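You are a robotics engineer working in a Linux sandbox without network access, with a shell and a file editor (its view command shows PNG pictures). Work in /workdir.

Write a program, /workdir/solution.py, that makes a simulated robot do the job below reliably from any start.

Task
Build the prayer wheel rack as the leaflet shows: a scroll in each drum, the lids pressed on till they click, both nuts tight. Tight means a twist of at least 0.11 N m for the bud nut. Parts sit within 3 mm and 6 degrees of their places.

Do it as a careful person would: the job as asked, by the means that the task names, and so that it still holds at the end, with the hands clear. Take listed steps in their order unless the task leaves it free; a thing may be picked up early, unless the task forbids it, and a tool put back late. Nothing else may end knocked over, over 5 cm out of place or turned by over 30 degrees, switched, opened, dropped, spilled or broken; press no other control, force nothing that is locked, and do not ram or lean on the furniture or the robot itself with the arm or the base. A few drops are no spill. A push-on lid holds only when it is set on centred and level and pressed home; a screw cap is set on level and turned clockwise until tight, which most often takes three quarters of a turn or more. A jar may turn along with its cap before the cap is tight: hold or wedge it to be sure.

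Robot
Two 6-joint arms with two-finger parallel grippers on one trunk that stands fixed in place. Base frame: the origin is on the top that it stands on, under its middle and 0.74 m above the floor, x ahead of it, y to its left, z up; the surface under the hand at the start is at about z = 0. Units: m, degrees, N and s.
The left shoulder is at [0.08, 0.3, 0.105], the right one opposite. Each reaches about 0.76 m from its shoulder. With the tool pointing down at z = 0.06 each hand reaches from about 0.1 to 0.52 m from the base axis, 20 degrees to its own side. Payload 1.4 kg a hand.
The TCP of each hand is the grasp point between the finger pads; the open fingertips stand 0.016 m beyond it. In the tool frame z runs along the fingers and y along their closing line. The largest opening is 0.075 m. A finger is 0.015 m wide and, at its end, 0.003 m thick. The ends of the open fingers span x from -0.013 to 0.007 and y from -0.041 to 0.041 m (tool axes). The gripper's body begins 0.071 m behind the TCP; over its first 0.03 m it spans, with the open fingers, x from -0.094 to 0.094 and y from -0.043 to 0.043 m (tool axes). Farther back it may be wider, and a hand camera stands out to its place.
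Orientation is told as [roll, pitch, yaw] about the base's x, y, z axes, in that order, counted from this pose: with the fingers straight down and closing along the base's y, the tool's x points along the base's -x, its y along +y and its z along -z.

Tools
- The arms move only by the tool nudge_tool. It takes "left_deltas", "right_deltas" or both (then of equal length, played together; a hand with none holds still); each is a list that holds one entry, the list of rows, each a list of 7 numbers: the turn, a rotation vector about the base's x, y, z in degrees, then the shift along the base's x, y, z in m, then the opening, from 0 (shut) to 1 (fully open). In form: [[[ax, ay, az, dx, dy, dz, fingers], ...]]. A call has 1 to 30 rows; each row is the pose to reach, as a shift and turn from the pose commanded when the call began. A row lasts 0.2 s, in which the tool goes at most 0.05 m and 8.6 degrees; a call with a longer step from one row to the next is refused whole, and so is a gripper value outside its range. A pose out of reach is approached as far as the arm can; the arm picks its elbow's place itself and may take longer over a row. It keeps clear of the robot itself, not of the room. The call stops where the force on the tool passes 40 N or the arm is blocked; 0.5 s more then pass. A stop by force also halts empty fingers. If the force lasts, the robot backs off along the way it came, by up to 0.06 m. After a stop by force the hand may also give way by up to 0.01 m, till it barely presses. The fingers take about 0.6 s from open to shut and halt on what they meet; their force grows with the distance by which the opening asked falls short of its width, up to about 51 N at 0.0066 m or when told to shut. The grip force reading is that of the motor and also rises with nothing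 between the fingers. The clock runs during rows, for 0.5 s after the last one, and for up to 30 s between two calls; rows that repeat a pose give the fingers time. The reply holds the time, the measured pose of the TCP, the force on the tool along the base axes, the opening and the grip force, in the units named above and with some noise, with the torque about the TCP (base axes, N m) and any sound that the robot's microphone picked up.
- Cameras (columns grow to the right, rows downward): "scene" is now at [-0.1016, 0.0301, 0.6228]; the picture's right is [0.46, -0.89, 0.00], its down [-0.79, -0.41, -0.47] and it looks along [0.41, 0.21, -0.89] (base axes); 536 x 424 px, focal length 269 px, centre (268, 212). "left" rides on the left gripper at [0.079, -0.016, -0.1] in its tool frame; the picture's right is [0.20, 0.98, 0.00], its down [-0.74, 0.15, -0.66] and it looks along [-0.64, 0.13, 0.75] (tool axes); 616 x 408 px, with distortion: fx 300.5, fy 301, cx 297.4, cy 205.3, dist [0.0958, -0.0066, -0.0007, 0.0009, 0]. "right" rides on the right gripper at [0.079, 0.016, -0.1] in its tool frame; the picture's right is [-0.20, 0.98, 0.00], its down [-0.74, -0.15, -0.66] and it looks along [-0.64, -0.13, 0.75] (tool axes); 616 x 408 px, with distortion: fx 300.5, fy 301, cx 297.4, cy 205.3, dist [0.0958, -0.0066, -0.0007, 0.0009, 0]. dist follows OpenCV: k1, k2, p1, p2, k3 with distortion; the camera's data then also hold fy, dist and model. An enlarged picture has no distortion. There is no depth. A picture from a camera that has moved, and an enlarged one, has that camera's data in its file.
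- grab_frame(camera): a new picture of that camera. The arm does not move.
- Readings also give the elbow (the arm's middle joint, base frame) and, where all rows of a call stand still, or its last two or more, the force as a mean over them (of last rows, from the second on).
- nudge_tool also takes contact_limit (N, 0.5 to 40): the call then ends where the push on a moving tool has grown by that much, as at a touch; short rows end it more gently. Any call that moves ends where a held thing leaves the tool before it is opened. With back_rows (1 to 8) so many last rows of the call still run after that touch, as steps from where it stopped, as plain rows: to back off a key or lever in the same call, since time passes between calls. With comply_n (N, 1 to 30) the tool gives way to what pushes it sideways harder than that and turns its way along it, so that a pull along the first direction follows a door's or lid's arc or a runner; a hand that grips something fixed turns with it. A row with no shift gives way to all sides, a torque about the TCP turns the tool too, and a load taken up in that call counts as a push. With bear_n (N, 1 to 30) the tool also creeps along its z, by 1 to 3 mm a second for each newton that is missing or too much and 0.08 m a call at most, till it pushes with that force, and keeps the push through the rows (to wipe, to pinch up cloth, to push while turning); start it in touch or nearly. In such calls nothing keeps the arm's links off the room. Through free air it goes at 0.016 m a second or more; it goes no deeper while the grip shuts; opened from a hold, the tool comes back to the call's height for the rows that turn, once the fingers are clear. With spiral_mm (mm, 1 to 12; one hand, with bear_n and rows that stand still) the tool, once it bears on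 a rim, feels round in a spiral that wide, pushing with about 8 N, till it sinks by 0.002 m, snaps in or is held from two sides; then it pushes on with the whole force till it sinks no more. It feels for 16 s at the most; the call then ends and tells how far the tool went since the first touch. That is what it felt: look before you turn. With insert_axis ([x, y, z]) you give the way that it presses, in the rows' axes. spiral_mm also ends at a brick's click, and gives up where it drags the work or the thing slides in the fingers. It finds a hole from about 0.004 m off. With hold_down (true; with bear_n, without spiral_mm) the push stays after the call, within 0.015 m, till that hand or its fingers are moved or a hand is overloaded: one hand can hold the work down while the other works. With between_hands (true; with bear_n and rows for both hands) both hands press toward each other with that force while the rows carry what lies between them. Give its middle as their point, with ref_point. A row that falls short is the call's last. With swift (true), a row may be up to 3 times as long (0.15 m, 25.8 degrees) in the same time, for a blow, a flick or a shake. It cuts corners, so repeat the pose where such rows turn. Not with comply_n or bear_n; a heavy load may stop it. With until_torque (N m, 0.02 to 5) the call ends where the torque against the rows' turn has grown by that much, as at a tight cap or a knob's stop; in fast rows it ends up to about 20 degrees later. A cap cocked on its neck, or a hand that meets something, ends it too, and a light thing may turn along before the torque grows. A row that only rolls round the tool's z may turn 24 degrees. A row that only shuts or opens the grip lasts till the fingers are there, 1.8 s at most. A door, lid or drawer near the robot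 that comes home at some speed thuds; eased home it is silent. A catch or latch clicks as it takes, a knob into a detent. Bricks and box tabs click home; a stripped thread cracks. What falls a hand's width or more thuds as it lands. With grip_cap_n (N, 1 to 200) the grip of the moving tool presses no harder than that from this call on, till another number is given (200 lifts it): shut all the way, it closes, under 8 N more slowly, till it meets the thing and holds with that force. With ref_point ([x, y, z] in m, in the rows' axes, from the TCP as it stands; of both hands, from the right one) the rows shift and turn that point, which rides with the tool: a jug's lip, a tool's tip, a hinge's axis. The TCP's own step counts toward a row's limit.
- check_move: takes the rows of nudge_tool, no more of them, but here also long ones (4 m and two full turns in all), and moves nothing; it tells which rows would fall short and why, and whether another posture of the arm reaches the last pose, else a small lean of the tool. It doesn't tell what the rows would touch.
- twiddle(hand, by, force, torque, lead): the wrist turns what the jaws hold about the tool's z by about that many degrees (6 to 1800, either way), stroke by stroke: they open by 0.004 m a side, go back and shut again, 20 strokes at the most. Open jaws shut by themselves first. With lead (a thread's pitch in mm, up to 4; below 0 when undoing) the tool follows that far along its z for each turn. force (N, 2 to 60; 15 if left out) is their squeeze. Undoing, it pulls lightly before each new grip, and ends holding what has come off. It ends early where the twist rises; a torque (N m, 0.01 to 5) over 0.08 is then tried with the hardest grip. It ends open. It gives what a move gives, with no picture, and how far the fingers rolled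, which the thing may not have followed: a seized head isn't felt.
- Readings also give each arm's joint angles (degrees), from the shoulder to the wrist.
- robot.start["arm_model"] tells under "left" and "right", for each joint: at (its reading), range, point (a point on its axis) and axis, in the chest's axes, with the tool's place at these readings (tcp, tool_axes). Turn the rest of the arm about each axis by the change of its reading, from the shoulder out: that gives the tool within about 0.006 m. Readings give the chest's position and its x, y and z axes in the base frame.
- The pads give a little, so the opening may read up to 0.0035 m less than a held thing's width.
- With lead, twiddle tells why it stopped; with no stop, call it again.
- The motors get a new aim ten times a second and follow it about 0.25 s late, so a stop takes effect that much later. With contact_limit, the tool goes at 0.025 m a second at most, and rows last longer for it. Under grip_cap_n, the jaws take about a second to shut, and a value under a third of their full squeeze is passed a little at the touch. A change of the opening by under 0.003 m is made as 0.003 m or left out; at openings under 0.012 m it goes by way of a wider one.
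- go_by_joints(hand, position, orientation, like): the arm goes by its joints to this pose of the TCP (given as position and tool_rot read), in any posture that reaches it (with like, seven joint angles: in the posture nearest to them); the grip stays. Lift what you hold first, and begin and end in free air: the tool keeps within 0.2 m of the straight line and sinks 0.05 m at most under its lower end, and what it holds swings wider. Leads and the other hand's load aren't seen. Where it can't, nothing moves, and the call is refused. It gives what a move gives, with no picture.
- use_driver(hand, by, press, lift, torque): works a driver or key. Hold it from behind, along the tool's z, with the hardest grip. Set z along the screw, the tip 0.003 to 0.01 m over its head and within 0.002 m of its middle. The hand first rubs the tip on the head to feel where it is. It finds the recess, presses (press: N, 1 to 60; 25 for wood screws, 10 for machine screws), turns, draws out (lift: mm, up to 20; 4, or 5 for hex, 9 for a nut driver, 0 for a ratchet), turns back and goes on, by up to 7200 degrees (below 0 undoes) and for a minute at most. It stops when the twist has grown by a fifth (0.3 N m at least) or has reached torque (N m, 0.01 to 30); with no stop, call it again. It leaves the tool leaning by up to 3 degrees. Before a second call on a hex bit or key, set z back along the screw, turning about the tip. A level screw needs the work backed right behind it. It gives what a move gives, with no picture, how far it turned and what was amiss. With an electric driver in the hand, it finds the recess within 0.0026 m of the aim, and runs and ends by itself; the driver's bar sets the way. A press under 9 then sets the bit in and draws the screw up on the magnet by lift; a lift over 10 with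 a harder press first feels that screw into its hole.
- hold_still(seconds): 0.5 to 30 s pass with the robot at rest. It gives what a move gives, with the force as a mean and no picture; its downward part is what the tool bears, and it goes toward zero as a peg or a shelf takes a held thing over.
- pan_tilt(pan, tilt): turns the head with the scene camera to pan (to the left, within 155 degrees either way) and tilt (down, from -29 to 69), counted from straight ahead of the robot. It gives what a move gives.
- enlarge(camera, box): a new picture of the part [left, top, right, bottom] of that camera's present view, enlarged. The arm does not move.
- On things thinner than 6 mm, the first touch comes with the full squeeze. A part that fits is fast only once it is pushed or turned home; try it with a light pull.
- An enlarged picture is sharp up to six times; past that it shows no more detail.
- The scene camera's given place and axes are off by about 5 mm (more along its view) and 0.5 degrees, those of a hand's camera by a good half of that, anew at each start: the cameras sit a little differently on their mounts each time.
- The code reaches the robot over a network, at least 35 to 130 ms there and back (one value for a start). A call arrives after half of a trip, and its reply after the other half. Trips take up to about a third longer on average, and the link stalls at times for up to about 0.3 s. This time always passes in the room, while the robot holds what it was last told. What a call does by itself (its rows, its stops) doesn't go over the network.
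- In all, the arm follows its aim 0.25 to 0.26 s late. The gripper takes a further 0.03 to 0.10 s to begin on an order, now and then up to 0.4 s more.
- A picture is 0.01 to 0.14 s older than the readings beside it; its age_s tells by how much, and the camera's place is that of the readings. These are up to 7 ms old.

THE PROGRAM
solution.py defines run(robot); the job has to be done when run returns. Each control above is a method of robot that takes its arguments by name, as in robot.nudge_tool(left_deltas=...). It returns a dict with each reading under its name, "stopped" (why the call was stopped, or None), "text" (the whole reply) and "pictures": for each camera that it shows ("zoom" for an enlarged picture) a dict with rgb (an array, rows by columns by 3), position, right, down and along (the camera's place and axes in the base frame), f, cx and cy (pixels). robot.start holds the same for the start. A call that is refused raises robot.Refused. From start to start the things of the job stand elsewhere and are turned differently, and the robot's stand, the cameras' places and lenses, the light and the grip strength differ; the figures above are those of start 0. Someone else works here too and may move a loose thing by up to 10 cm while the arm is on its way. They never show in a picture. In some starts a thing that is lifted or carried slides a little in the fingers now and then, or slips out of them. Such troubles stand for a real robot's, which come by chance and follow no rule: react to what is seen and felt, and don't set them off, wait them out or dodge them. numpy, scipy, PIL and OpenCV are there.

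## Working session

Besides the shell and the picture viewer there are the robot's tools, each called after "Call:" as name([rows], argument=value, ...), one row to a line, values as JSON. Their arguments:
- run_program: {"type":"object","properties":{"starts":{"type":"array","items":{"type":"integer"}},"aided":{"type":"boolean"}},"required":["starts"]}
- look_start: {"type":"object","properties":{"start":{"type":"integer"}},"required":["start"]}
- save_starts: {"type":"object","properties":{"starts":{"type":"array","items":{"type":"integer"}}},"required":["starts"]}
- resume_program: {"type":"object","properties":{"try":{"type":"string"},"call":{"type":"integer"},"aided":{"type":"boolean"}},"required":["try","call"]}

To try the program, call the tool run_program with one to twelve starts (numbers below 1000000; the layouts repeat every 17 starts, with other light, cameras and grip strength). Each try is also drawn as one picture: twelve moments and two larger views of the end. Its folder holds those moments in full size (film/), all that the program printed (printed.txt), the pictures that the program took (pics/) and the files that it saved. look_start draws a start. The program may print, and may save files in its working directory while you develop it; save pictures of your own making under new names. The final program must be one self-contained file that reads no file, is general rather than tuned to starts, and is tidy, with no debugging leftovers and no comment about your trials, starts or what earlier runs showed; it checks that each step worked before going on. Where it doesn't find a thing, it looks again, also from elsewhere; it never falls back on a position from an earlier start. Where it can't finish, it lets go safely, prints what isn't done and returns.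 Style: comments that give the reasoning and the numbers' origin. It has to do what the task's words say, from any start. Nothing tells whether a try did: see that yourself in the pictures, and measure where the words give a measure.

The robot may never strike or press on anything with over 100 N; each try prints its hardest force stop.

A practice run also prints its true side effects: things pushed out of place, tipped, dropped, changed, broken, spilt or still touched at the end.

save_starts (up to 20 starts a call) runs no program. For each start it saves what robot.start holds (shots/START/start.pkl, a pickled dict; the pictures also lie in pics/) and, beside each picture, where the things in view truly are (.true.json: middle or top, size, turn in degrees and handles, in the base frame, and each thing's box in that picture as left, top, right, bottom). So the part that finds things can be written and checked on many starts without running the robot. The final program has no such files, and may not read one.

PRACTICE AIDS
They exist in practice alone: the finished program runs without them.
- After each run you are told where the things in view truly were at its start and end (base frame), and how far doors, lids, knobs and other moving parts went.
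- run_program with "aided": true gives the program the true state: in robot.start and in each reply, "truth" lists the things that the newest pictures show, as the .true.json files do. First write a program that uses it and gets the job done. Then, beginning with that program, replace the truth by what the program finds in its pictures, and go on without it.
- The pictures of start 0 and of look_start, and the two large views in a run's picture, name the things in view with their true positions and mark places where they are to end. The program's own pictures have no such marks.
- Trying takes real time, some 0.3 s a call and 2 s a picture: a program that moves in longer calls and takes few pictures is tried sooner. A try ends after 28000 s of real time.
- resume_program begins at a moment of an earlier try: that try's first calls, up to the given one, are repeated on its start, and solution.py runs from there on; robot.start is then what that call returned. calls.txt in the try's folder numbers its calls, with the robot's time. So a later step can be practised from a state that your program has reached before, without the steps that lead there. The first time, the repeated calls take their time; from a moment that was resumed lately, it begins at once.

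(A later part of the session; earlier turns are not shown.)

View /workdir/runs/036_start189/film.png

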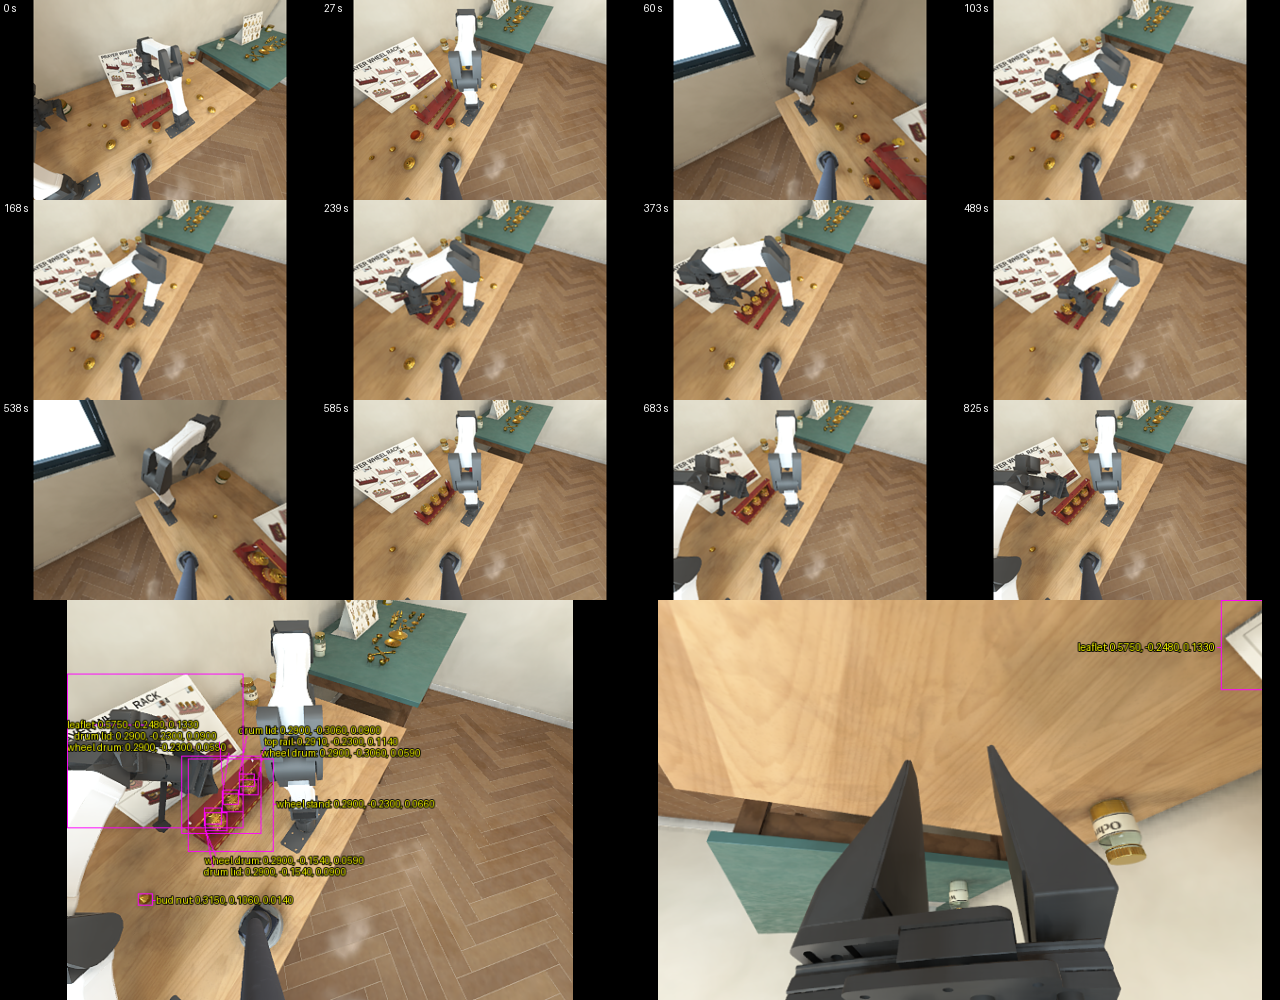

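```bash
cd /workdir && cat src/d_arm.py
```

```text
# ---------------------------------------------------------------------------------------------
# What is known only roughly: joint zeros, camera mounts and the things' poses share one Kalman
# filter, so that every picture improves both the things' places and the arm that took it.
# ---------------------------------------------------------------------------------------------

class Setback(Exception):
    """A step didn't work out; the job looks again and tries anew."""


class Belief:
    def __init__(self):
        self.x, self.P = np.zeros(0), np.zeros((0, 0))

    def add(self, cov):
        slot = len(self.x) + np.arange(len(cov))
        self.x, self.P = np.pad(self.x, (0, len(cov))), np.pad(self.P, (0, len(cov)))
        self.loosen(slot, cov)
        return slot

    def loosen(self, slot, cov, keep=1.0):
        """Keep that share of what is known about these numbers, and add new doubt."""
        keep = keep * np.ones(len(slot))
        self.x[slot] *= keep
        self.P[slot] *= keep[:, None]
        self.P[:, slot] *= keep
        self.P[np.ix_(slot, slot)] += cov

    def predict(self, pose, slots):
        """For a function that gives a pose: its value, its slope and its covariance."""
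        T, J, tiny = pose(), np.zeros((6, len(self.x))), 1e-5
        for i in np.unique(slots):
            self.x[i] += tiny
            J[:, i] = gap(T, pose()) / tiny
            self.x[i] -= tiny
        return T, J, J @ self.P @ J.T + spread(0.03, 0.1)

    def learn(self, pose, J, before, T, after):
        """Take in that this pose, expected with covariance before, is T with covariance after."""
        gain = self.P @ J.T @ inv(before)
        for _ in range(3):  # repeated, since the first errors are too large for one linear step
            self.x += gain @ gap(pose(), T)
        self.P -= gain @ (before - after) @ gain.T
        self.P = (self.P + self.P.T) / 2

    def impose(self, pose, slots, T, cov):
        """Take in that a pose is T, to within the covariance cov."""
        prior, J, before = self.predict(pose, slots)
        after = inv(inv(before) + inv(cov))
        self.learn(pose, J, before, prior @ step(after @ inv(cov) @ gap(prior, T)), after)


def on_table(mm, degrees=0.1):
    """Covariance of something that stands flat, its place and heading known that well."""
    return spread((0.1, 0.1, degrees), (mm, mm, 0.15))


class Thing:
    """A rigid thing whose pose is given in that of its carrier: the table, the stand or an arm."""

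    def __init__(self, belief, name, pose, cov, tilt=0):
        self.belief, self.name, self.shapes = belief, name, SHAPES[name]
        self.size, self.slot = 0.16 if name in ("stand", "rail") else 0.045, belief.add(0 * cov)
        self.put(None, pose, cov, tilt)
        self.place, self.doubtful = None, False  # where on the stand it sits; if it may have fallen over
        # Highlights lead a fit astray alike in every picture: in tilt (rad) and in distance (as a
        # share of it), and most of all on the small, faceted nut.
        shine = {"nut": 1, "stand": 0.005, "rail": 0.005}.get(name, 0.17)
        self.bias = belief.add(np.diag([0.05, 0.05, 0.022]) ** 2 * shine ** 2)

    def put(self, carrier, local, cov, tilt=0):
        """Give it a new pose. For a part that lies on the table at a tilt, that is the spot under it."""
        self.carrier, self.anchor, self.tilt = carrier, local, tilt
        self.kind, self.rest = (TIPPED if tilt else KINDS).get(self.name), lying(self.name, 0 if carrier else tilt)
        self.belief.loosen(self.slot, cov, keep=0)

    def local(self):
        return self.anchor @ step(self.belief.x[self.slot]) @ self.rest

    def middle(self):
        return apply(self.pose(), (self.kind.height / 2 if self.kind else 0.05) * UP)

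    def pose(self):
        return self.carrier.pose() @ self.local() if self.carrier else self.local()

    def distance(self, P):
        """How far points lie outside it."""
        local = apply(inv(self.pose()), P)
        return np.min([shape.distance(local) for shape in self.shapes], 0)

    def seen(self, camera):
        """Its pose before a camera as a fit would find it."""
        middle, (roll, pitch, far) = shift(z=self.kind.height / 2 if self.kind else 0), self.belief.x[self.bias]
        T = inv(camera) @ self.pose() @ middle @ step([roll, pitch, 0, 0, 0, 0])
        return shift(*far * T[:3, 3]) @ T @ inv(middle)

    def slots(self):
        return np.r_[self.slot, self.carrier.slots()] if self.carrier else self.slot


# Friction lets each joint trail its command by LAG degrees, and by LOADED more for each metre of
# lever that the arm's weight has on it (both measured by reversing). The joints' stiffness, in
# N m per radian, comes from the force readings with the fingers on the table.
LAG, LOADED = np.array([0.4, 0.2, 0.2, 0.85, 0.8, 0.85]), np.array([0, 3.6, 3.6, 2.2, 1.5, 0])
STIFFNESS = np.array([80, 80, 80, 10, 10, 10])
# What an arm's readings leave out, as standard deviations (from pictures of a known thing in many
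# postures). Fixed: the joints' zeros (degrees), their sag (degrees per metre of lever) and a shift
# of the tool (m). Changing as the arm moves: the joints' play (degrees) and a further drift (m).
ZERO, SAG, OFFSET = np.array([1.5, 2.5, 3, 4, 3, 3]), np.full(4, 4.0), np.full(3, 0.03)
PLAY, DRIFT = np.array([0.22, 0.12, 0.12, 0.2, 0.25, 0.3]), np.full(3, 0.002)


class Arm:
    """One arm. Postures q are motor readings; poses are where the tool is believed to be truly."""

    def __init__(self, rig, hand):
        self.rig, self.belief, self.hand = rig, rig.belief, hand
        # The fingertips are read to some millimetres in front of the arm, whatever the joints' errors.
        front = inverse(hand, shift(0.35, 0.3 * SIDE[hand], 0.1) @ DOWN)
        cov = np.diag(np.r_[ZERO, SAG, OFFSET, PLAY, DRIFT] ** 2)
        H = jacobian(hand, front)[3:] @ np.radians(self.effects(front))
        self.unknown = cov - cov @ H.T @ inv(H @ cov @ H.T + np.eye(3) * 0.007 ** 2) @ H @ cov
        self.slot = self.belief.add(self.unknown)
        self.mount = self.belief.add(spread(0.35, (2.5, 2.5, 4)))
        self.q, self.load, self.opening, self.lag = None, None, 1.0, np.zeros((2, 6))
        self.aim, self.shunned = None, []  # the pose it is working at, and those at which that failed
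        self.bumps = []  # postures in which it has met something
        self.take(rig.robot.start)
        self.command, self.told, self.adrift = self.q.copy(), self.reading, False
        self.lens = inv(self.reading) @ View(rig.robot.start["pictures"][hand]).told

    def take(self, reply):
        """Take over the readings of a reply."""
        j, side = reply[self.hand + "_joint angles"], SIDE[self.hand]
        q = np.array([-side * j[0], j[1], j[3], j[4], side * (j[5] - 90), side * j[6]])
        self.reading = shift(*reply[self.hand + "_position"])
        self.reading[:3, :3] = Rotation.from_euler(
            "xyz", reply[self.hand + "_tool_rot"], degrees=True).as_matrix() @ DOWN[:3, :3]
        if self.q is not None and np.abs(q - self.q).max() > 0.15:
            moved = np.abs(q - self.q)
            keep = np.exp(-np.r_[moved / 10, np.full(3, (norm(moved) / 50) ** 1.5)])
            fresh = np.r_[PLAY, DRIFT] ** 2 * (1 - keep ** 2) + np.r_[np.minimum(moved, 0.6 * PLAY), 0, 0, 0] ** 2
            self.belief.loosen(self.slot[-9:], np.diag(fresh), keep)
        self.q, self.angles, self.here, self.width = q, list(j), self.effects(q), reply[self.hand + "_gripper_width"]
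        self.force, self.torque = np.array(reply[self.hand + "_ft_force"]), np.array(reply[self.hand + "_torque"])

    def levers(self, q):
        """For each joint, the lever that the weight of the arm beyond it has on it."""
        points = [T[..., :3, 3] for T in links(self.hand, q)]
        axes = jacobian(self.hand, q)[..., :3, :]
        levers = [(np.cross(UP, np.mean(points[i + 1:], 0) - points[i]) * axes[..., i + 1]).sum(-1) for i in range(4)]
        return np.stack([0 * levers[0], *levers, 0 * levers[0]], -1)

    def leads(self, q):
        """By how much a command has to lead each joint to turn it down (first row) or up."""
        levers = self.levers(q)
        half = LAG + LOADED * np.abs(levers)
        carrying = self.bearing(q, np.zeros(3), -self.load.kind.weight) if self.load else 0
        return np.array([-half, half]) - 0.2 * LOADED * levers + carrying + self.lag

    def effects(self, q):
        """How many degrees each joint truly differs from its reading, per unit of each unknown."""
        J = jacobian(self.hand, q)
        Jt, sags = np.swapaxes(J, -1, -2), self.levers(q)[..., None, 1:5]
        shifts = np.degrees(np.linalg.solve(Jt @ J + np.eye(6) * 0.03 ** 2, Jt[..., 3:]))
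        own = np.broadcast_to(np.eye(6), J.shape)
        return np.concatenate([own, own[..., 1:5] * sags, shifts, own, shifts], -1)

    def true(self, q):
        return q + self.effects(q) @ self.belief.x[self.slot]

    def pose(self):
        return forward(self.hand, self.q + self.here @ self.belief.x[self.slot])

    def slots(self):
        return self.slot

    def balls(self, Q=None, every=1):
        """Arm and hand as they stand, or in an array of postures; the hand's balls may be thinned out."""
        true = self.true(self.q if Q is None else Q)
        hand = hand_balls(self.hand, self.width)[::-every] + [0, 0, 0, 0.002 * (every - 1)]
        return np.concatenate([link_balls(self.hand, true), carried(forward(self.hand, true), hand)], -2)

    def posture(self, T):
        """The readings at which the tool truly is at T (or at each of an array of poses)."""
        wanted = inverse(self.hand, T)
        fine = np.isfinite(wanted).all(-1)
        q = wanted[fine]
        for _ in range(5 if len(q) else 0):
            q = q + wanted[fine] - self.true(q)
        wanted[fine] = q
        return wanted

    def rows(self, commands):
        poses = forward(self.hand, commands)
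        turns = Rotation.from_matrix(poses[:, :3, :3] @ self.told[:3, :3].T).as_rotvec(degrees=True)
        for before, vector in zip(turns, turns[1:]):  # past half a turn it has to grow on, not flip
            vector[:] = min(vector, vector - 360 * unit(vector), key=lambda v: norm(v - before))
        return [np.c_[turns, poses[:, :3, 3] - self.told[:3, 3], np.full(len(poses), self.opening)].tolist()]

    def spaced(self, postures, stride=0.047, degrees=8.2, start=None):
        """The postures, with as many between them as keep each row within these steps."""
        out = [self.command if start is None else start]
        for q in postures:
            for count in itertools.count(1):
                way = np.linspace(out[-1], q, count + 1)
                T = forward(self.hand, way)
                turned = Rotation.from_matrix(T[1:, :3, :3] @ T[:-1, :3, :3].transpose(0, 2, 1)).magnitude()
                if norm(np.diff(T[:, :3, 3], axis=0), axis=1).max() <= stride and turned.max() <= np.radians(degrees):
                    break
            out += list(way[1:])
        return np.array(out[1:])

    def reachable(self, commands):
        """How many of these commands the robot would carry out before it has to keep clear of itself."""
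        reply = self.rig.call("check_move", **{self.hand + "_deltas": self.rows(commands)})
        short = re.search(r"fall short: row (\d+)", reply["text"])
        if short: log("SHORT", self.hand, len(commands), commands[int(short[1]) - 1], reply["text"][:200])  #DEV
        return int(short[1]) - 1 if short else len(commands)

    def nudge(self, commands, **options):
        reply = self.rig.call("nudge_tool", **{self.hand + "_deltas": self.rows(commands)}, **options)
        self.command, self.told = commands[-1], forward(self.hand, commands[-1])
        if reply["stopped"]:
            for arm in self.rig.arms:  # a stop resets the command of the arm at rest too
                arm.lose_track()
            raise Setback(f"the {self.hand} arm stopped: {reply['stopped']}")

    def send(self, commands, **options):
        """Give joint commands as rows, as far as the robot can follow them; tells if it could. A row
        that fell short would leave it unknown from which pose the next ones count."""
        commands = self.spaced(np.clip(commands, LIMITS[0] + 0.3, LIMITS[1] - 0.3))
        most = 30 if norm(np.array(self.rows(commands))[0, :, :3], axis=1).max() < 170 else 20
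        for part in np.array_split(commands, (len(commands) + most - 1) // most):
            count = self.reachable(part)
            if count:
                self.nudge(part[:count], **options)
            if count < len(part):
                return False
        return True

    def lose_track(self):
        """Rows count from the last command, and a call that ends early leaves that near the tool."""
        self.command, self.told, self.adrift = self.q.copy(), self.reading, True

    def regain_track(self):
        """A move by joints goes to an absolute pose, so that the command is known again. Close to
        the robot's own body it is refused, and has to wait for the next time."""
        if self.adrift:
            command, T = self.q.copy(), forward(self.hand, self.q)
            angles = Rotation.from_matrix((T @ DOWN)[:3, :3]).as_euler("xyz", degrees=True)
            with contextlib.suppress(Setback):
                self.rig.call("go_by_joints", hand=self.hand, position=T[:3, 3].tolist(),
                              orientation=angles.tolist(), like=self.angles)
                self.command, self.told, self.adrift = command, T, False
                log("regained", self.hand, self.command - self.q)  #DEV

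    def follow(self, path, learn=0.35, **options):
        """Pass through postures. Each joint's command leads by its friction lag, so that it arrives.
        In free air the lags are corrected by the share learn of what is left, and a path that can't
        be followed is a Setback. With learn = 0 the arm may meet something, and goes as far as it can."""
        within = np.logical_and.accumulate(room_in_joints(np.array(path)) > 0)
        if learn and not within.all():
            raise Setback("a pose is out of reach")
        path = np.vstack([self.q, np.array(path)[within]])
        lead, commands, way, true = self.command - self.q, [self.command], np.zeros(6), self.true(path)
        for i in range(1, len(path)):
            ahead = true[i:] - true[i - 1]
            far = np.abs(ahead) > 0.12  # a joint with less to go is better left where it sticks
            first = np.sign(ahead[far.argmax(0), range(6)]) * far.any(0)
            way = np.where(first != 0, first, way)
            lead = np.where(way == 0, lead, np.where(way > 0, *self.leads(path[i])[::-1]))
            commands.append(path[i] + lead - np.where(way != 0, 0, true[i] - true[0]))
        whole = self.send(commands[1:] + commands[-1:], **options)
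        left = path[-1] - self.q
        log("follow", self.hand, "miss", -left, "mm", (forward(self.hand, self.q) - forward(self.hand, path[-1]))[:3, 3] / MM, "way", way, "" if whole and within.all() else "CUT")  #DEV
        if learn:
            error = gap(forward(self.hand, self.q), forward(self.hand, path[-1]))
            if not whole or norm(error[:3]) > np.radians(4) or norm(error[3:]) > 0.02:
                raise Setback(f"the {self.hand} arm fell short")
            for j in np.flatnonzero((true[-1] - true[max(len(true) - 3, 0)]) * way > 0.45):
                side = int(way[j] > 0)
                self.lag[side, j] = np.clip(self.lag[side, j] + learn * np.clip(left[j], -1, 1), -0.8, 0.8)

    def line(self, goal, stride=0.012, learn=0.35):
        """Take the tool straight to a pose, by that far a row."""
        start = self.pose()
        d = gap(start, goal)
        count = int(max(norm(d[3:]) / stride, norm(d[:3]) / (3 * stride))) + 1
        self.follow(self.posture(np.array([start @ step(d * t) for t in np.linspace(0, 1, count + 1)[1:]])), learn)

    def swing(self, postures):
        """Go through postures by the joints, easing off at the end so as not to overshoot."""
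        path = self.spaced(postures, 0.04, 7.5, self.q)
        last = np.vstack([self.q, path])[-2]
        self.follow(np.vstack([path[:-1], last + 0.6 * (path[-1] - last), path[-1]]))

    def settle(self, goal):
        """Arrive at a pose to about 0.5 mm. Small steps are lost in the friction, so the tool backs
        off upward and comes in with every joint turning, each the way it goes on as the tool sinks."""
        q, above = self.posture(np.array([goal, shift(z=5 * MM) @ goal]))
        side = np.where(np.abs(above - q) > 0.05, np.sign(above - q), np.where(self.command > self.q, -1, 1))
        back = side * np.maximum(np.abs(above - q), 0.6)
        self.follow([q + back, q + back, q + back / 2, q], learn=0.6)

    def bearing(self, q, point, force):
        """What has to be added to a command for a point of the tool to bear down with that force."""
        lever = forward(self.hand, self.true(q))[..., :3, :3] @ point
        wrench = -force * np.concatenate([np.cross(lever, UP), UP + 0 * lever], -1)
        return np.degrees((wrench[..., None] * jacobian(self.hand, self.true(q))).sum(-2) / STIFFNESS)

    def set_fingers(self, width, force=None):
        """Open to a width, or with a width of 0 grip with that force."""
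        self.opening = min(width / OPEN, 1.0)
        self.nudge(self.command[None], **({"grip_cap_n": force} if force else {}))
```

```bash
cd /workdir && sed -n 1068,1130p runs/036_start189/log.txt | grep -v " fit " | cut -c1-220; ls runs/036_start189/ck | tail -30 | tr '\n' ' '
```

```text
 866  642.8 align stand 4 off 1.81 [ 0.14  0.1   0.01 -0.57 -1.28 -2.77]
 866  642.8 ERR rail view 3.0 lat -0.7 up -0.9 dist 167 | z -1.6 true [ 291. -227.  148.]  stand [0.29, -0.23, 0.066] -90.0
 866  642.8 CHECKPOINT hover rail real 919
 868  645.6 follow left miss [ 0.03 -0.29 -0.95  0.61 -0.07 -0.03] mm [ 0.14 -0.03  7.29] way [-1. -1.  1. -1.  0.  1.] 
 869  645.6 threaded rail 1 0 [ 0.4  -0.16 -0.12  1.24  0.85 -1.14]
 869  645.6 ERR rail view 2.5 lat -0.4 up -1.0 dist 167 | z -1.5 true [ 291. -229.  139.]  stand [0.29, -0.23, 0.066] -90.0
 871  647.0 follow left miss [ 0.   -0.16 -0.26  0.06  0.14 -0.27] mm [ 0.71 -0.08  2.75] way [ 0.  1. -1.  1. -1.  1.] 
 874  648.9 follow left miss [-0.05  0.22  0.76 -0.98  0.12 -0.12] mm [ 0.98 -1.72 -4.89] way [-1. -1.  1. -1. -1.  1.] 
 875  648.9 align stand 0 off 2.68 [ 0.08  0.02  0.13 -0.47  1.44  6.18]
 877  650.9 follow left miss [-0.01  0.07 -1.1   0.67 -0.09 -0.09] mm [-0.08 -0.37  4.75] way [-1. -1.  1. -1. -1.  1.] 
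 878  650.9 align stand 1 off 1.81 [ 0.34  0.17  0.16 -0.05  0.5  -4.98]
 880  652.8 follow left miss [ 0.02 -0.01 -0.49  0.57 -0.12 -0.13] mm [-0.57  0.72  2.16] way [-1. -1.  1. -1. -1.  1.] 
 881  652.8 align stand 2 off 1.23 [-0.07 -0.08  0.18  0.5  -0.77 -1.55]
 881  652.8 ERR rail view 2.6 lat -0.7 up -1.2 dist 167 | z -1.8 true [ 290. -226.  147.]  stand [0.29, -0.23, 0.066] -90.0
 881  652.8 CHECKPOINT hover rail real 944
 883  654.8 follow left miss [ 0.04 -0.72  0.05 -0.17 -0.06  0.03] mm [0.17 0.12 6.48] way [ 0. -1.  1. -1.  1.  1.] 
 884  654.8 threaded rail -1 0 [ 0.45 -0.3  -0.17 -0.75 -0.06 -1.35]
 884  654.8 ERR rail view 2.6 lat -0.4 up -1.2 dist 167 | z -1.7 true [ 290. -227.  139.]  stand [0.29, -0.23, 0.066] -90.0
 886  656.1 follow left miss [-0.17 -0.44 -0.06 -0.21  0.13  0.07] mm [-0.88 -1.04  4.62] way [ 0.  1. -1.  1. -1.  1.] 
 889  658.1 follow left miss [-0.08  0.    0.46 -0.21  0.19  0.24] mm [-0.57  0.24 -2.52] way [-1. -1.  1. -1. -1.  1.] 
 890  658.1 align stand 0 off 1.94 [-0.45 -0.23 -0.27  0.99 -0.59  3.77]
 892  660.1 follow left miss [-0.13  0.1  -0.1  -0.01  0.26  0.22] mm [-0.3672 -0.5575 -0.458 ] way [-1. -1.  1. -1. -1.  1.] 
 893  660.1 align stand 1 off 0.86 [-0.09  0.04 -0.2   0.27  0.56  0.39]
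 893  660.1 ERR rail view 2.9 lat -0.5 up -1.1 dist 167 | z -1.7 true [ 291. -228.  145.]  stand [0.29, -0.23, 0.066] -90.0
 893  660.1 CHECKPOINT hover rail real 960
 895  662.0 follow left miss [ 0.17  0.42  0.64 -0.87 -0.04  0.13] mm [ 2.09 -0.76 -6.09] way [ 1. -1.  1. -1. -1. -1.] 
 896  662.0 threaded rail 0 1 [ -0.6   -0.24  -0.03  -0.34   0.63 -16.48]
 896  662.0 ERR rail view 1.5 lat -0.5 up -2.5 dist 167 | z -2.8 true [ 291. -229.  125.]  stand [0.29, -0.23, 0.066] -90.0
 898  663.5 follow left miss [-0.    0.1   0.27 -0.37 -0.1   0.  ] mm [ 0.04 -0.61 -1.84] way [ 0. -1.  1. -1.  0.  0.] 
 898  663.5 CHECKPOINT lowered rail real 971
 900  665.6 SEATED rail 0 True [  0.15   0.   104.1 ]
 900  665.6 ERR rail view 0.6 lat -1.0 up -2.2 dist 167 | z -2.3 true [ 291. -230.  114.]  stand [0.29, -0.23, 0.066] -90.0
 901  665.6 SHORT left 5 [-58.7   46.09  35.39  66.37 -21.17 -23.82] left hand would fall short: row 4, 5 (row 4: the arm can't take that pose from this posture; short by 0.005 m and 0.0 degrees; no clear posture reaches
 902  667.5 follow left miss [  0.     6.65 -11.95   7.2    0.4    0.09] mm [ 2.79 -2.54 -4.83] way [ 0.  1. -1.  1.  0.  0.] CUT
 902  667.5 CHECKPOINT nut real 977
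 902  667.5 choose nut 0 take 0.20 give 0.68
 902  667.5 PLAN nut [0.3155 0.1065 0.    ] right grasp 5 facing 60 lean 0 cost 1.04 None
 902  667.5 travel left try 0 rows 27 room 0.051 [0.03 0.08] [ 15.   -16.38  99.02  75.37  -0.    -0.  ]
 903  667.5 SHORT left 27 [-59.07  46.42  30.25  67.82 -20.4  -23.17] left hand would fall short: row 1, 2 (row 1: the arm can't take that pose from this posture; short by 0.021 m and 2.0 degrees; another posture of the 
 903  667.5 travel left try 0 rows 27 room 0.040 [0.03 0.08] [ 15.   -16.38  99.02  75.37  -0.    -0.  ]
447.pkl.gz 482.pkl.gz 488.pkl.gz 493.pkl.gz 520.pkl.gz 526.pkl.gz 539.pkl.gz 578.pkl.gz 584.pkl.gz 597.pkl.gz 624.pkl.gz 630.pkl.gz 645.pkl.gz 683.pkl.gz 696.pkl.gz 714.pkl.gz 726.pkl.gz 738.pkl.gz 750.pkl.gz 762.pkl.gz 774.pkl.gz 80.pkl.gz 800.pkl.gz 812.pkl.gz 845.pkl.gz 866.pkl.gz 881.pkl.gz 893.pkl.gz 898.pkl.gz 902.pkl.gz 
```

```bash
cd /workdir && cat src/f_plan.py
```

```text
# ---------------------------------------------------------------------------------------------
# Planning: which arm takes a part at which angle, and by which way it gets there
# ---------------------------------------------------------------------------------------------

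YAWS = np.arange(0, 360, 12)
TILTS = (-36, -24, -12, 0, 10, 20, 30, 40, 48, 55)
SLANTS, SWINGS = np.arange(-180, 180, 6), np.arange(-54, 61, 6)  # fingers to a fallen part's axis, to the plumb
DROPS = np.array([0, 4, 8, 12, 16, 20, 24, 28, 33, 40]) * MM
RELAY = 3.0  # what it costs to set a part down on the way, on the scale of the other costs
HOP = 8 * MM  # how far the hand rises between the strokes on a nut, and about how far the nut sinks in all
HANDY = 0.62  # m from an arm's base; from some 0.67 on, the hand can't get down to a low part


def apart(A, B):
    """For each set of balls in A, its least clearance from the balls B."""
    d = norm(A[..., :, None, :3] - B[..., None, :, :3], axis=-1) - A[..., :, None, 3] - B[..., None, :, 3]
    return d.min((-1, -2))


def from_body(hand, Q, balls):
    """For each posture, the clearance of forearm and hand (balls in tool axes) from the robot itself."""
    limbs, balls = link_balls(hand, Q), carried(forward(hand, Q), balls)
    both = np.concatenate([balls, limbs[:, 6:]], 1)
    feet = np.min([foot.distance(both[..., :3]) for foot in FEET], 0) - both[..., 3]
    return np.min([feet.min(1), apart(both, FIXED_BALLS), apart(balls, limbs[:, :5])], 0)


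def allowed(hand, Q, width):
    """The clearance from itself as the robot judges it: by its readings, and with 11 mm more round
    the fingers and the gripper's body."""
    balls = hand_balls(hand, width)[::-2]
    balls[:, 3] += 0.011 * (balls[:, 2] > -0.1)
    # A wrist over the base's axis would leave open which way the base joint turns.
    wrist = apply(turn(2, -Q[:, 0]), links(hand, Q)[3][:, None, :3, 3] - base_of(hand))[:, 0, 0]
    return np.minimum(from_body(hand, Q, balls), wrist - 0.02)


def from_things(rig, balls, arm, skip):
    """For each set of balls, its clearance from the table and from what stands on it."""
    P, r = balls[..., :3], balls[..., 3]
    d = np.minimum(rig.from_clutter(P), P[..., 2] + 0.012 * (r < 3.5 * MM)) - r  # tips may skim the table
    for thing in rig.things:
        if thing is not skip and thing.carrier is not arm:
            pose = thing.pose()
            near = (norm(P - pose[:3, 3], axis=-1) - r < thing.size + 0.05) & (P[..., 2] - r < pose[2, 3] + 0.18)
            d[near] = np.minimum(d[near], thing.distance(P[near]) - r[near])
    return d.min(-1)


def room(rig, arm, Q, width, load=None, skip=None, present=False):
    """For each posture, the least clearance of arm, hand and load (balls in tool axes) from all else.
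    The other arm counts as it stands at present, or else by the column that it can't get out of the way."""
    if not 0 < len(Q) <= 200:  # in batches, to keep the arrays small
        batches = [room(rig, arm, Q[i:i + 200], width, load, skip, present) for i in range(0, len(Q), 200)]
        return np.concatenate([[]] + batches)
    true, balls = arm.true(Q), hand_balls(arm.hand, width)
    balls = balls if load is None else np.vstack([balls, load])
    tool = forward(arm.hand, true)
    both = np.concatenate([link_balls(arm.hand, true), carried(tool, balls)], 1)
    least = np.min([from_things(rig, both[:, 6:], arm, skip), allowed(arm.hand, Q, width),
                    from_body(arm.hand, true, balls[::-2]) + 4 * MM]
                   + [3 * MM * (norm(Q - bump, axis=1) - 10) for bump in arm.bumps], 0)
    base = base_of(rig.other(arm).hand)
    other = rig.other(arm).balls(every=10) if present else chain(base + 0.04 * UP, base + 0.3 * UP, 0.045, 6)
    other = other[norm(other[:, None, None, :3] - both[:, 5::40, :3], axis=-1).min((1, 2)) < 0.35]
    return np.minimum(least, apart(both, other) - 0.02) if len(other) else least  # both arms' places are unsure


def burden(arm):
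    """The balls of an arm's load in tool axes, if it has one."""
    return carried(arm.load.local(), part_balls(arm.load.name)) if arm.load else None


def lifted(arm, T, height):
    """Poses that far above T (either may be an array). Where the arm can't keep the orientation up
    there, with a few degrees and millimetres to spare, the tool leans outward. Close to the arm's
    own base it also moves outward, once the fingers are clear, or the camera would meet the arm."""
    height, away = np.asarray(height)[..., None], (T[..., :3, 3] - base_of(arm.hand)) * [1, 1, 0]
    out, about = T + 0 * height[..., None], turn(2, heading(away))
    out[..., :3, 3] += height * UP + unit(away) * np.clip(height - 0.03, 0, 0.03) * ramp(norm(away, axis=-1)[..., None], 0.14, 0.11)
    for lean in (4, 8, 14, 22, 32):
        Q = arm.posture(out)
        short = (room_in_joints(Q) < 3) | (spare_reach(Q) < 3 * MM)
        if not short.any():
            break
        out[..., :3, :3] = np.where(short[..., None, None], about @ turn(1, -lean) @ inv(about) @ T, out)[..., :3, :3]
    return out


def tip_height(T):
    """How high the fingertips' lowest corner is with the tool at T (or at each of an array of poses)."""
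    z, back, front = FINGER[0][:3]
    return apply(T, np.array([[back, 0, z], [front, 0, z]]) * MM)[..., 2].min(-1)


def grasp(tilt, low, pad, along=0.0):
    """The tool's pose in an upright part's axes, the tips' lowest corner at the height low."""
    R = pointing(0, tilt)
    return shift(along - apply(R, pad)[0], 0, low - tip_height(R)) @ R


def grasps(kind):
    """The ways to hold a kind of part, and their costs: 20 degrees of tilt set the pads plumb."""
    if kind in ENDWISE.values():
        alongs = np.tile([0, -0.2, 0.2], 2)  # as shares of its diameter
        holds = [grasp(18, kind.low, kind.pad, along * KINDS[kind.name].width) for along in alongs]
        return inv(lying(kind.name, 90)) @ turn(2, np.repeat([90, -90], 3)) @ holds, 3 * np.abs(alongs)
    alongs = (0, -0.03, 0.03) if kind.name == "rail" else (0,)
    found = [(grasp(tilt, kind.low, kind.pad, along), ((tilt - 18) / 35) ** 2 + 30 * abs(along))
             for tilt in TILTS for along in alongs]
    # Far out, the camera under the hand meets the table. It does so later if the very tips take
    # a tall part at its top.
    if kind.height > 0.03:
        found += [(grasp(tilt, kind.height - 0.011, np.array([0, 0, 0.012])), 3.0) for tilt in (55, 59, 63)]
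    return tuple(map(np.array, zip(*found)))


def headings(kind):
    return turn(2, (0, 180) if kind.name == "rail" else YAWS)


def open_width(kind):
    return kind.width + 0.018  # the hand is lined up to about 4 mm before it comes down


def posture_cost(Q):
    """Far from the joints' limits, with a straight wrist and with reach to spare is best, so that
    a part that sits a little off can still be lined up. Infinite where out of reach."""
    margin = room_in_joints(Q)
    cost = 2.5 * np.exp(-np.maximum(margin, 0) / 7) + 3 * np.exp(-spare_reach(Q) / 0.012)
    return np.where(margin > 2, cost + (Q[..., 4] / 50) ** 2 + (Q[..., 5] / 130) ** 2, np.inf)


def pose_cost(arm, poses):
    """The postures for these poses, and their cost. What is like a pose that has failed costs more."""
    Q = arm.posture(poses)
    cost = posture_cost(Q)
    for T in arm.shunned:
        turned = 3 - (poses[:, :3, :3] * T[:3, :3]).sum((1, 2))  # about the angle squared
        cost += 2.5 * np.exp(-turned / 0.2 - (norm(poses[:, :2, 3] - T[:2, 3], axis=1) / 0.06) ** 2)
    return Q, cost


def tightness(clearance):
    return np.where(clearance > 0, 3 * np.exp(-np.maximum(clearance, 0) / 0.005), np.inf)


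def blindness(rig, arm, Q, points, skip):
    """A cost for each posture in which something stands between the camera and its point."""
    eyes = (forward(arm.hand, arm.true(Q)) @ arm.lens)[:, :3, 3]
    sight = points[:, None] + (eyes - points)[:, None] * np.linspace(0.15, 0.9, 12)[:, None]
    return 2.5 * ramp(from_things(rig, np.pad(sight, ((0, 0), (0, 0), (0, 1))), arm, skip), 0.008, -0.003)


def table_costs(rig, arm, kind, poses, skip=None):
    """What it costs to come down to each of these tool poses on the table with open fingers."""
    flat = poses.reshape(-1, 4, 4)
    Q, cost = pose_cost(arm, flat)
    fine = np.flatnonzero(np.isfinite(cost))
    top = arm.posture(lifted(arm, flat[fine], 0.06))
    fine, top = fine[room_in_joints(top) > 2], top[room_in_joints(top) > 2]
    total, both = np.full(len(flat), np.inf), (Q[fine], top)
    clear = np.minimum(*(room(rig, arm, q, open_width(kind), skip=skip) for q in both))
    blind = np.maximum(*(blindness(rig, arm, q, apply(flat[fine], kind.pad[None])[:, 0], skip) for q in both))
    total[fine] = cost[fine] + tightness(clear) + blind + 0.7 * np.maximum(1 - tip_height(flat[fine]) / MM, 0)
    return total.reshape(poses.shape[:-2])


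def seat_costs(rig, arm, kind, poses, skip=None):
    """For tool poses that hold a part on its seat: the cost, and how far above the seat the hand has
    to let go. Only bush, drum and scroll may slide the rest of the way."""
    flat, rise = poses.reshape(-1, 4, 4), kind.tip - kind.seat
    cost = pose_cost(arm, shift(z=rise + 0.008) @ flat)[1]
    total, drop = np.full(len(flat), np.inf), np.zeros(len(flat))
    for height in DROPS if kind.name in ("bush", "drum", "scroll") else DROPS[:1]:
        fine = np.flatnonzero(cost + 60 * height < total)
        Q = arm.posture(shift(z=height + (kind.rest - kind.seat) / 2) @ flat[fine])
        fine, Q = fine[room_in_joints(Q) > 2], Q[room_in_joints(Q) > 2]
        here = cost[fine] + 60 * height + 0.5 * tightness(room(rig, arm, Q, kind.width + 0.007, skip=skip) - MM)
        if kind.name == "lid" and len(Q):  # the commands that press it home have to be allowed too
            Q = Q + arm.bearing(Q, kind.pad, PRESSES[-1])
            here += 3 * ramp(np.minimum(allowed(arm.hand, Q, kind.width) / MM, 3 * room_in_joints(Q)), 12, -12)
        drop[fine[here < total[fine]]] = height
        total[fine] = np.minimum(total[fine], here)
    return total.reshape(poses.shape[:-2]), drop.reshape(poses.shape[:-2])


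def free_spots(rig, part, clear_of=None):
    """Poses on bare table between the arms where a part can be set down to be taken anew."""
    known = np.array([t.pose()[:2, 3] for t in rig.things] + [base_of(hand)[:2] for hand in SIDE], np.float32)
    hull, outline_balls, found = cv2.convexHull(known), part_balls(part.name), []
    bare = cv2.erode(cv2.morphologyEx(rig.bare.astype(np.uint8), cv2.MORPH_CLOSE, disc(4)), disc(3))
    yaws = range(0, 180, 30) if part.name == "rail" else (0,)
    for x, y, yaw in itertools.product(np.arange(0.12, 0.44, 0.03), np.arange(-0.24, 0.25, 0.03), yaws):
        T = shift(x, y) @ turn(2, yaw)
        P = apply(T, outline_balls[:, :3])
        if cv2.pointPolygonTest(hull, (x, y), True) > -0.05 and sample(bare, (P[:, 1::-1] - GRID[0, 0, 1::-1]) / CELL).all():
            found.append((T, P))
    P = np.array([P for _, P in found]).reshape(len(found), -1, 3)
    gaps = [t.distance(P).min(1) - 0.05 * (t is clear_of) for t in rig.things if t is not part]
    gaps += [s.distance(P).min(1) for s in FEET] + [rig.from_clutter(P).min(1)]
    score = np.minimum(np.min(gaps, 0), 0.06) - 0.1 * np.array([abs(T[1, 3]) + abs(T[0, 3] - 0.25) for T, _ in found])
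    spots = []
    for i in np.argsort(-score):
        if np.min(gaps, 0)[i] > 0.02 and all(norm(found[i][0] - T) > 0.07 for T in spots) and len(spots) < 8:
            spots.append(found[i][0])
    return spots


def seat_of(rig, kind, place):
    return rig.stand.pose() @ shift(place * MM, 0, kind.seat)


def hold_costs(rig, part, pose):
    """By arm and hold: what it costs to take a part from this pose on the table, and with which
    facing. In a tight corner finer steps are tried, and a sideways lean, which the pads square out."""
    holds, liking = grasps(part.kind)
    facings, extra = headings(part.kind), 0.0
    for _ in range(1 + (part.name in ROUND)):
        poses = pose @ facings @ holds[:, None]
        costs = np.array([table_costs(rig, arm, part.kind, poses, part) for arm in rig.arms]) + liking[:, None] + extra
        best = costs.min(2), facings[costs.argmin(2)]
        if costs.min() < 2.5:
            break
        leans, pivot = np.repeat([0, -6, 6], 60), shift(z=part.kind.low)
        facings, extra = turn(2, np.arange(180) * 6) @ pivot @ turn(0, leans) @ inv(pivot), np.abs(leans) / 6
    return best


def clearings(rig, part, cost, reckon):
    """Ways to move a loose neighbour without which a part's cost, as reckon() gives it, would be so
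    much less that this pays. Each is given as for cheapest."""
    for other in rig.loose() if cost > RELAY + 1 else ():
        if other is not part and not other.tilt and other.distance(part.middle()) < 0.13:
            rig.things.remove(other)
            without = reckon()
            rig.things.append(other)
            if without + RELAY < cost:
                take, facing = hold_costs(rig, other, other.pose())
                return [(take + hold_costs(rig, other, spot)[0], facing, other, spot)
                        for spot in free_spots(rig, other, clear_of=part)]
    return []


def cheapest(rig, options):
    """Of options (costs by arm and hold, facings, part, spot) the best, as (arm, part, hold, facing, spot)."""
    total, facing, part, spot = min(options, key=lambda option: option[0].min())
    a, g = np.unravel_index(total.argmin(), total.shape)
    log("PLAN", part.name, part.pose()[:3, 3], rig.arms[a].hand, "grasp", g, "facing %.0f lean %.0f" % (heading(facing[a, g][:, 0]), 57.3 * facing[a, g][2, 1]), "cost %.2f" % total.min(), None if spot is None else spot[:2, 3])  #DEV
    if not np.isfinite(total.min()):
        raise Setback(f"no arm can take the {part.name} to its place")
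    return rig.arms[a], part, grasps(part.kind)[0][g], facing[a, g], spot


def giving(rig, kind, place):
    """By arm and hold: what it costs to put a kind of part on that place of the stand."""
    poses = seat_of(rig, kind, place) @ headings(kind) @ grasps(kind)[0][:, None]
    return np.array([seat_costs(rig, arm, kind, poses)[0].min(1) for arm in rig.arms])


def raking(rig, arm, part, hold):
    """The best stroke with which the rail, hanging from the hand like a hoe's blade, draws a far part
    in: its cost, and the rail's poses above the table beyond the part, on it there, and at the end."""
    away, best = part.middle() - base_of(arm.hand), (np.inf, None)
    balls, extent = carried(inv(hold), part_balls("rail")), norm(part_balls(part.name)[:, :2], axis=1).max()
    top = 2 * part.middle()[2]
    for aside, lean in itertools.product((0, -15, 15, -30, 30), (5, 15, 25)):
        touch = extent + top * np.tan(np.radians(lean))
        end = touch - 0.02 - (norm(away[:2]) - HANDY) / np.cos(np.radians(aside))  # the rail gives by 2 cm
        # The way is checked 6 cm beyond its end, for the part that is pushed ahead needs room too.
        stops = [(touch + 0.02, top + 0.025), (touch + 0.02, 0), (end, 0)] + [(x, 0) for x in np.linspace(touch, end - 0.06, 8)]
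        poses = (shift(*part.middle()[:2]) @ turn(2, heading(away) + aside) @ np.array([shift(x, 0, z) for x, z in stops])
                 @ turn(1, -90 - lean) @ shift(SHAPES["rail"][0].half[0], 0, -KINDS["rail"].height))
        Q, costs = pose_cost(arm, shift(z=0.012) @ poses @ hold)
        if costs.max() < best[0]:
            cost = costs.max() + tightness(room(rig, arm, Q, KINDS["rail"].width, balls, part).min()) + abs(aside) / 60
            best = min(best, (cost, poses[:3]), key=lambda entry: entry[0])
    return best


def choose(rig, parts, gives):
    """Given what each of some uses costs by arm and hold, which to serve next, and what to take for it
    and how: (the use's index, arm, part, hold, facing, spot). The tool's pose in the part's axes is
    facing @ hold. With a spot the part is only set down there: it is in the way of another one, or no
    single hold suits both the table and the use."""
    takes, facings = zip(*(hold_costs(rig, part, part.pose()) for part in parts))
    liking = grasps(parts[0].kind)[1]
    direct = np.array([[(take + give).min() for give in gives] for take in takes])
    relayed = np.array([[take.min() + (give + liking).min() + RELAY for give in gives] for take in takes])
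    costs = np.minimum(np.minimum(direct, relayed), 99)
    count = min(costs.shape)
    pairs = min((list(zip(p, s)) for p in itertools.combinations(range(len(parts)), count)
                 for s in itertools.permutations(range(len(gives)), count)), key=lambda pairs: sum(costs[p] for p in pairs))
    i, j = min(pairs, key=lambda pair: costs[pair])
    part = parts[i]
    options = [(takes[i] + gives[j], facings[i], part, None)]
    for spot in free_spots(rig, part) if relayed[i, j] < direct[i, j] else ():
        there = hold_costs(rig, part, spot)[0]
        options.append((takes[i] + there + (there + gives[j]).min() + RELAY, facings[i], part, spot))
    options += clearings(rig, part, takes[i].min(), lambda: hold_costs(rig, part, part.pose())[0].min())
    log("choose", part.name, j, "take %.2f give %.2f" % (takes[i].min(), gives[j].min()))  #DEV
    return j, *cheapest(rig, options)


def outcome(kind, tilts):
    """For a fallen part that is let go at these tilts: the rest that it comes to, and a cost for
    how far it has to topple for that."""
    period = 180 if kind.name in EITHER_WAY_UP else 360
    tilts, rests = np.abs((tilts + period / 2) % period - period / 2)[..., None], np.array((0,) + kind.rests)
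    costs = np.where((rests > 0) == (tilts > kind.rights), np.abs(tilts - rests) / 20, np.inf)
    return rests[costs.argmin(-1)], costs.min(-1)


def landings(rig, arm, part, poses):
    """For tool poses at which a part that is being turned touches the table: how much higher it has
    to be let go for the tilted hand to stay clear, and what that costs."""
    balls = hand_balls(arm.hand, OPEN)
    balls = balls[balls[:, 3] > 5 * MM]
    drops = np.maximum(6 * MM - (apply(poses, balls[:, :3])[..., 2] - balls[:, 3]).min(-1), 0)
    raised = poses + drops[..., None, None] * (shift(z=1) - np.eye(4))
    return drops, table_costs(rig, arm, part.kind, raised, part) + (drops / 0.02) ** 2


def prospects(rig, part, spots):
    """What it still costs to get a fallen part upright: once it is let go (by its tilt, the spot and
    its heading), and while it is held (by the arm and the fingers' slant to the part's axis). The
    hand swings through 90 degrees at best, and only with the part lying at a favourable heading."""
    kind, half = part.kind, len(YAWS) // 2
    ends = np.array([spot @ shift(z=max(kind.waist, 0.011)) @ pointing(YAWS, SWINGS[:, None]) @ shift(*-kind.pad)
                     for spot in spots])
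    drops, costs = np.swapaxes([landings(rig, arm, part, ends) for arm in rig.arms], 0, 1)  # by arm, spot, swing, yaw
    rests, topple = outcome(kind, SLANTS)
    after = np.tile(np.where(rests == 0, topple, np.inf)[:, None, None], (1, len(spots), len(YAWS)))

    def held(slants):
        tilts = np.round((slants[:, None] - SWINGS + 180) / 6).astype(int) % len(SLANTS)
        return (costs.min((1, 3))[:, None] + after.min((1, 2))[tilts]).min(2)

    for rest in kind.rests:  # each builds on those that are nearer upright
        along, against = (np.where(drops > 0, np.inf, costs + held(SWINGS + side * rest)[:, None, :, None]).min((0, 2))
                          for side in (1, -1))
        left = RELAY + np.minimum(along, np.roll(against, half, 1))
        for k in np.flatnonzero(rests == rest):
            after[k] = topple[k] + (np.roll(left, half * (SLANTS[k] < 0), 1) if rest < 180 else left.min(1)[:, None])
    return after, held(SLANTS)


def choose_turn(rig, part):
    """How to take a part that has fallen over, so that a swing of the hand about the fingers' closing
    line brings it nearest to upright: (arm, part, hold, facing, spots). A neighbour may have to go
    first, or the part may have to be laid in the open."""
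    kind, spots = TIPPED[part.name], free_spots(rig, part)[:5]
    holds = shift(z=kind.waist) @ pointing(0, SLANTS) @ shift(*-kind.pad)
    facings = turn(2, (0, 180) if part.tilt % 180 else YAWS)
    poses = part.pose() @ facings @ holds[:, None]

    def takes():
        costs, downward = np.full((2,) + poses.shape[:2], np.inf), poses[..., 2, 2] < -0.6
        costs[:, downward] = [table_costs(rig, arm, kind, poses[downward], part) for arm in rig.arms]
        return costs

    take = takes()
    aside = clearings(rig, part, take.min(), lambda: takes().min())
    if aside:
        *move, spot = cheapest(rig, aside)
        return *move, [spot]
    if part.tilt == 90 and part.name in ENDWISE and take.min() > RELAY:
        part.kind = ENDWISE[part.name]
        by_ends, facing = hold_costs(rig, part, part.pose())
        if by_ends.min() + RELAY < take.min():
            return *cheapest(rig, [(by_ends, facing, part, None)])[:-1], spots
    part.kind = kind
    total = take + prospects(rig, part, spots)[1][..., None]
    a, g, h = np.unravel_index(total.argmin(), total.shape)
    log("TURN", part.name, part.middle(), part.tilt, rig.arms[a].hand, "cost %.2f take %.2f" % (total.min(), take[a, g, h]), "slant", SLANTS[g], "facing", h)  #DEV
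    if not np.isfinite(total.min()):
        raise Setback(f"no arm can get at the {part.name} that has fallen over")
    return rig.arms[a], part, holds[g], facings[h], spots


def choose_hold(rig, part):
    """The arm, the hold and the facing with which to grip a part where it sits on the stand."""
    holds, liking = grasps(part.kind)
    poses = part.pose() @ headings(part.kind) @ holds[:, None]
    costs = np.array([seat_costs(rig, arm, part.kind, poses, part)[0] + liking[:, None] for arm in rig.arms])
    if not np.isfinite(costs.min()):
        raise Setback(f"no arm can get at the {part.name}")
    a, g, h = np.unravel_index(costs.argmin(), costs.shape)
    return rig.arms[a], holds[g], headings(part.kind)[h]


def choose_stroke(rig, nut):
    """The arm, the hold and the clockwise run of facings with which to turn a nut on its stud."""
    yaws, options = -np.arange(0, 360, 7.5), []
    for arm, (hold, liking) in itertools.product(rig.arms, zip(*grasps(nut.kind))):
        poses = nut.pose() @ turn(2, yaws) @ hold
        Q, cost = arm.posture(poses), np.maximum(*(pose_cost(arm, shift(z=z) @ poses)[1] for z in (-HOP, HOP)))
        fine = np.isfinite(cost)
        cost[fine] += liking + tightness(room(rig, arm, Q[fine], open_width(nut.kind), skip=nut))
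        for count in (25, 21, 17, 13, 9, 6):
            mean = np.mean([np.roll(cost, -k) for k in range(count)], 0)
            options.append((mean.min() + 25 / count, arm, hold, yaws[mean.argmin()] + yaws[:count]))
    cost, *choice = min(options, key=lambda option: option[0])
    log("STROKE", choice[0].hand, "cost %.2f" % cost, choice[2][[0, -1]], "tilt %.0f" % np.degrees(np.arccos(-choice[1][2, 2])))  #DEV
    if not np.isfinite(cost):
        raise Setback("no arm can turn the nut")
    return choice


def tucked(arm, base, reach=0.23):
    """A posture drawn in toward the arm's base, the fingertips well above the stand and the jars."""
    place = shift(*base_of(arm.hand)[:2]) @ turn(2, base) @ shift(reach, 0, 0.21)
    return inverse(arm.hand, place @ pointing(0, 22))


def travel(rig, arm, goal, alone=False):
    """Go to a posture by the way that best combines shortness and clearance. The ways tried first
    lead up and in from both ends; if none of them is clear, their corners are varied at random."""
    if room_in_joints(goal) < 0:
        raise Setback("a pose is out of reach")
    if not alone:
        park(rig, rig.other(arm), arm.balls(goal, every=10))
    arm.regain_track()
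    load, width, escapes, rated = burden(arm), max(arm.width, arm.opening * OPEN), [], []
    for q in (arm.q, goal):
        T = forward(arm.hand, arm.true(q))
        high, home = arm.posture(lifted(arm, T, max(0.19 - T[2, 3], 0.02))), tucked(arm, q[0])
        escapes.append([[], [home]] + [[high], [high, home]] * bool(room_in_joints(high) > 2))
    ways = [out + back[::-1] + [goal] for out in escapes[0] for back in escapes[1]]
    ends = room(rig, arm, np.array([arm.q, goal]), width, load, present=True)
    for _ in range(5):
        for way in ways:
            path = arm.spaced(way, 0.025, 10, arm.q)
            clear = room(rig, arm, path, width, load, present=True)
            cost = 0.04 * len(path) + np.exp(-np.maximum(clear, -0.03) / 0.012).sum() + 30 * (clear.min() < 0)
            rated.append((cost, clear.min(), way, path))
        rated.sort(key=lambda entry: entry[0])
        for cost, least, way, path in [entry for entry in rated if entry[1] > min(*ends, 0.006) - 0.003][:3]:
            probe = path[np.linspace(0, len(path) - 1, min(len(path), 30)).astype(int)]
            log("travel", arm.hand, "try", _, "rows", len(path), "room %.3f" % least, ends, goal)  #DEV
            if least > min(ends[0], 0) - 0.004 and arm.reachable(probe) == len(probe):
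                try:
                    return arm.swing(way)
                except Setback as trouble:
                    if re.search("blocked|force", str(trouble)):  # something that isn't on the map is just ahead
                        arm.bumps.append(path[norm(path - arm.q, axis=1).argmin():][:3][-1])
                    raise
        ways = [[np.clip(q + rig.chance.normal(size=6) * 15, LIMITS[0] + 8, LIMITS[1] - 8)
                 for q in way[:-1] or [(arm.q + goal) / 2]] + [goal] for _, _, way, _ in rated[:4] * 5]
    raise Setback(f"no clear way for the {arm.hand} arm")


def park(rig, arm, clear_of=None):
    """Draw an arm in and turn it outward, as far as what stands beside the table allows. Its elbow
    then leans back, so it stays farther out where the other arm (given as balls) needs that room."""
    Q = np.array([tucked(arm, outward * SIDE[arm.hand], reach) for reach in (0.23, 0.36) for outward in (60, 45, 30, 15, 0)])
    there = np.abs(Q - arm.q).max(1) < 3
    merit = np.minimum(room(rig, arm, Q, OPEN, burden(arm), present=True), 0.03) + 2 * MM * there
    if clear_of is not None:
        merit += 0.5 * np.minimum(apart(arm.balls(Q, every=10), clear_of), 0.07)
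    if not there[merit.argmax()]:
        travel(rig, arm, Q[merit.argmax()], alone=True)


def outlooks(rig, arm, point, distances, margin):
    """Postures from which the hand's camera sees a point above the fingers in its picture."""
    aims = [apply(arm.lens, d * unit(np.array([0, -0.3, 1]))) for d in distances]
    poses = np.array([shift(*point) @ pointing(YAWS, tilt) @ shift(*-aim)
                      for tilt in range(-30, 50, 10) for aim in aims]).reshape(-1, 4, 4)
    Q = arm.posture(poses)
    Q = Q[(room_in_joints(Q) > 5) & (np.abs(Q[:, 4]) < 45) & (np.abs(Q[:, 0]) < 110)]
    clear = room(rig, arm, Q, OPEN)
    return Q[clear > np.clip(0.75 * clear.max(initial=0), 0.02, margin)]


def vantage(rig, point, distances, merit):
    """An arm and a posture from which a point is in plain sight; merit rates an array of camera poses."""
    options = []
    for arm in rig.arms:
        Q = outlooks(rig, arm, point, distances, 0.04) if not arm.load else []
        if len(Q):
            cost = 0.1 * posture_cost(Q) + 0.2 * blindness(rig, arm, Q, np.tile(point, (len(Q), 1)), None)
            cost += 0.15 * (point[1] * SIDE[arm.hand] < 0) - merit(forward(arm.hand, arm.true(Q)) @ arm.lens)
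            options.append((cost.min(), arm, Q[cost.argmin()]))
    if not options:
        raise Setback("no hand can look there")
    return min(options, key=lambda option: option[0])[1:]


def coverage(cameras, points):
    """How well each camera pose shows each point: above the fingers, and steeply, as less is then hidden."""
    x, y, depth = np.moveaxis(apply(inv(cameras), points), -1, 0)
    shown = (np.abs(x) < 0.9 * depth) & (np.abs(y / depth + 0.3) < 0.3) & (depth < 0.6)
    return shown * unit(cameras[..., None, :3, 3] - points)[..., 2] ** 2
```

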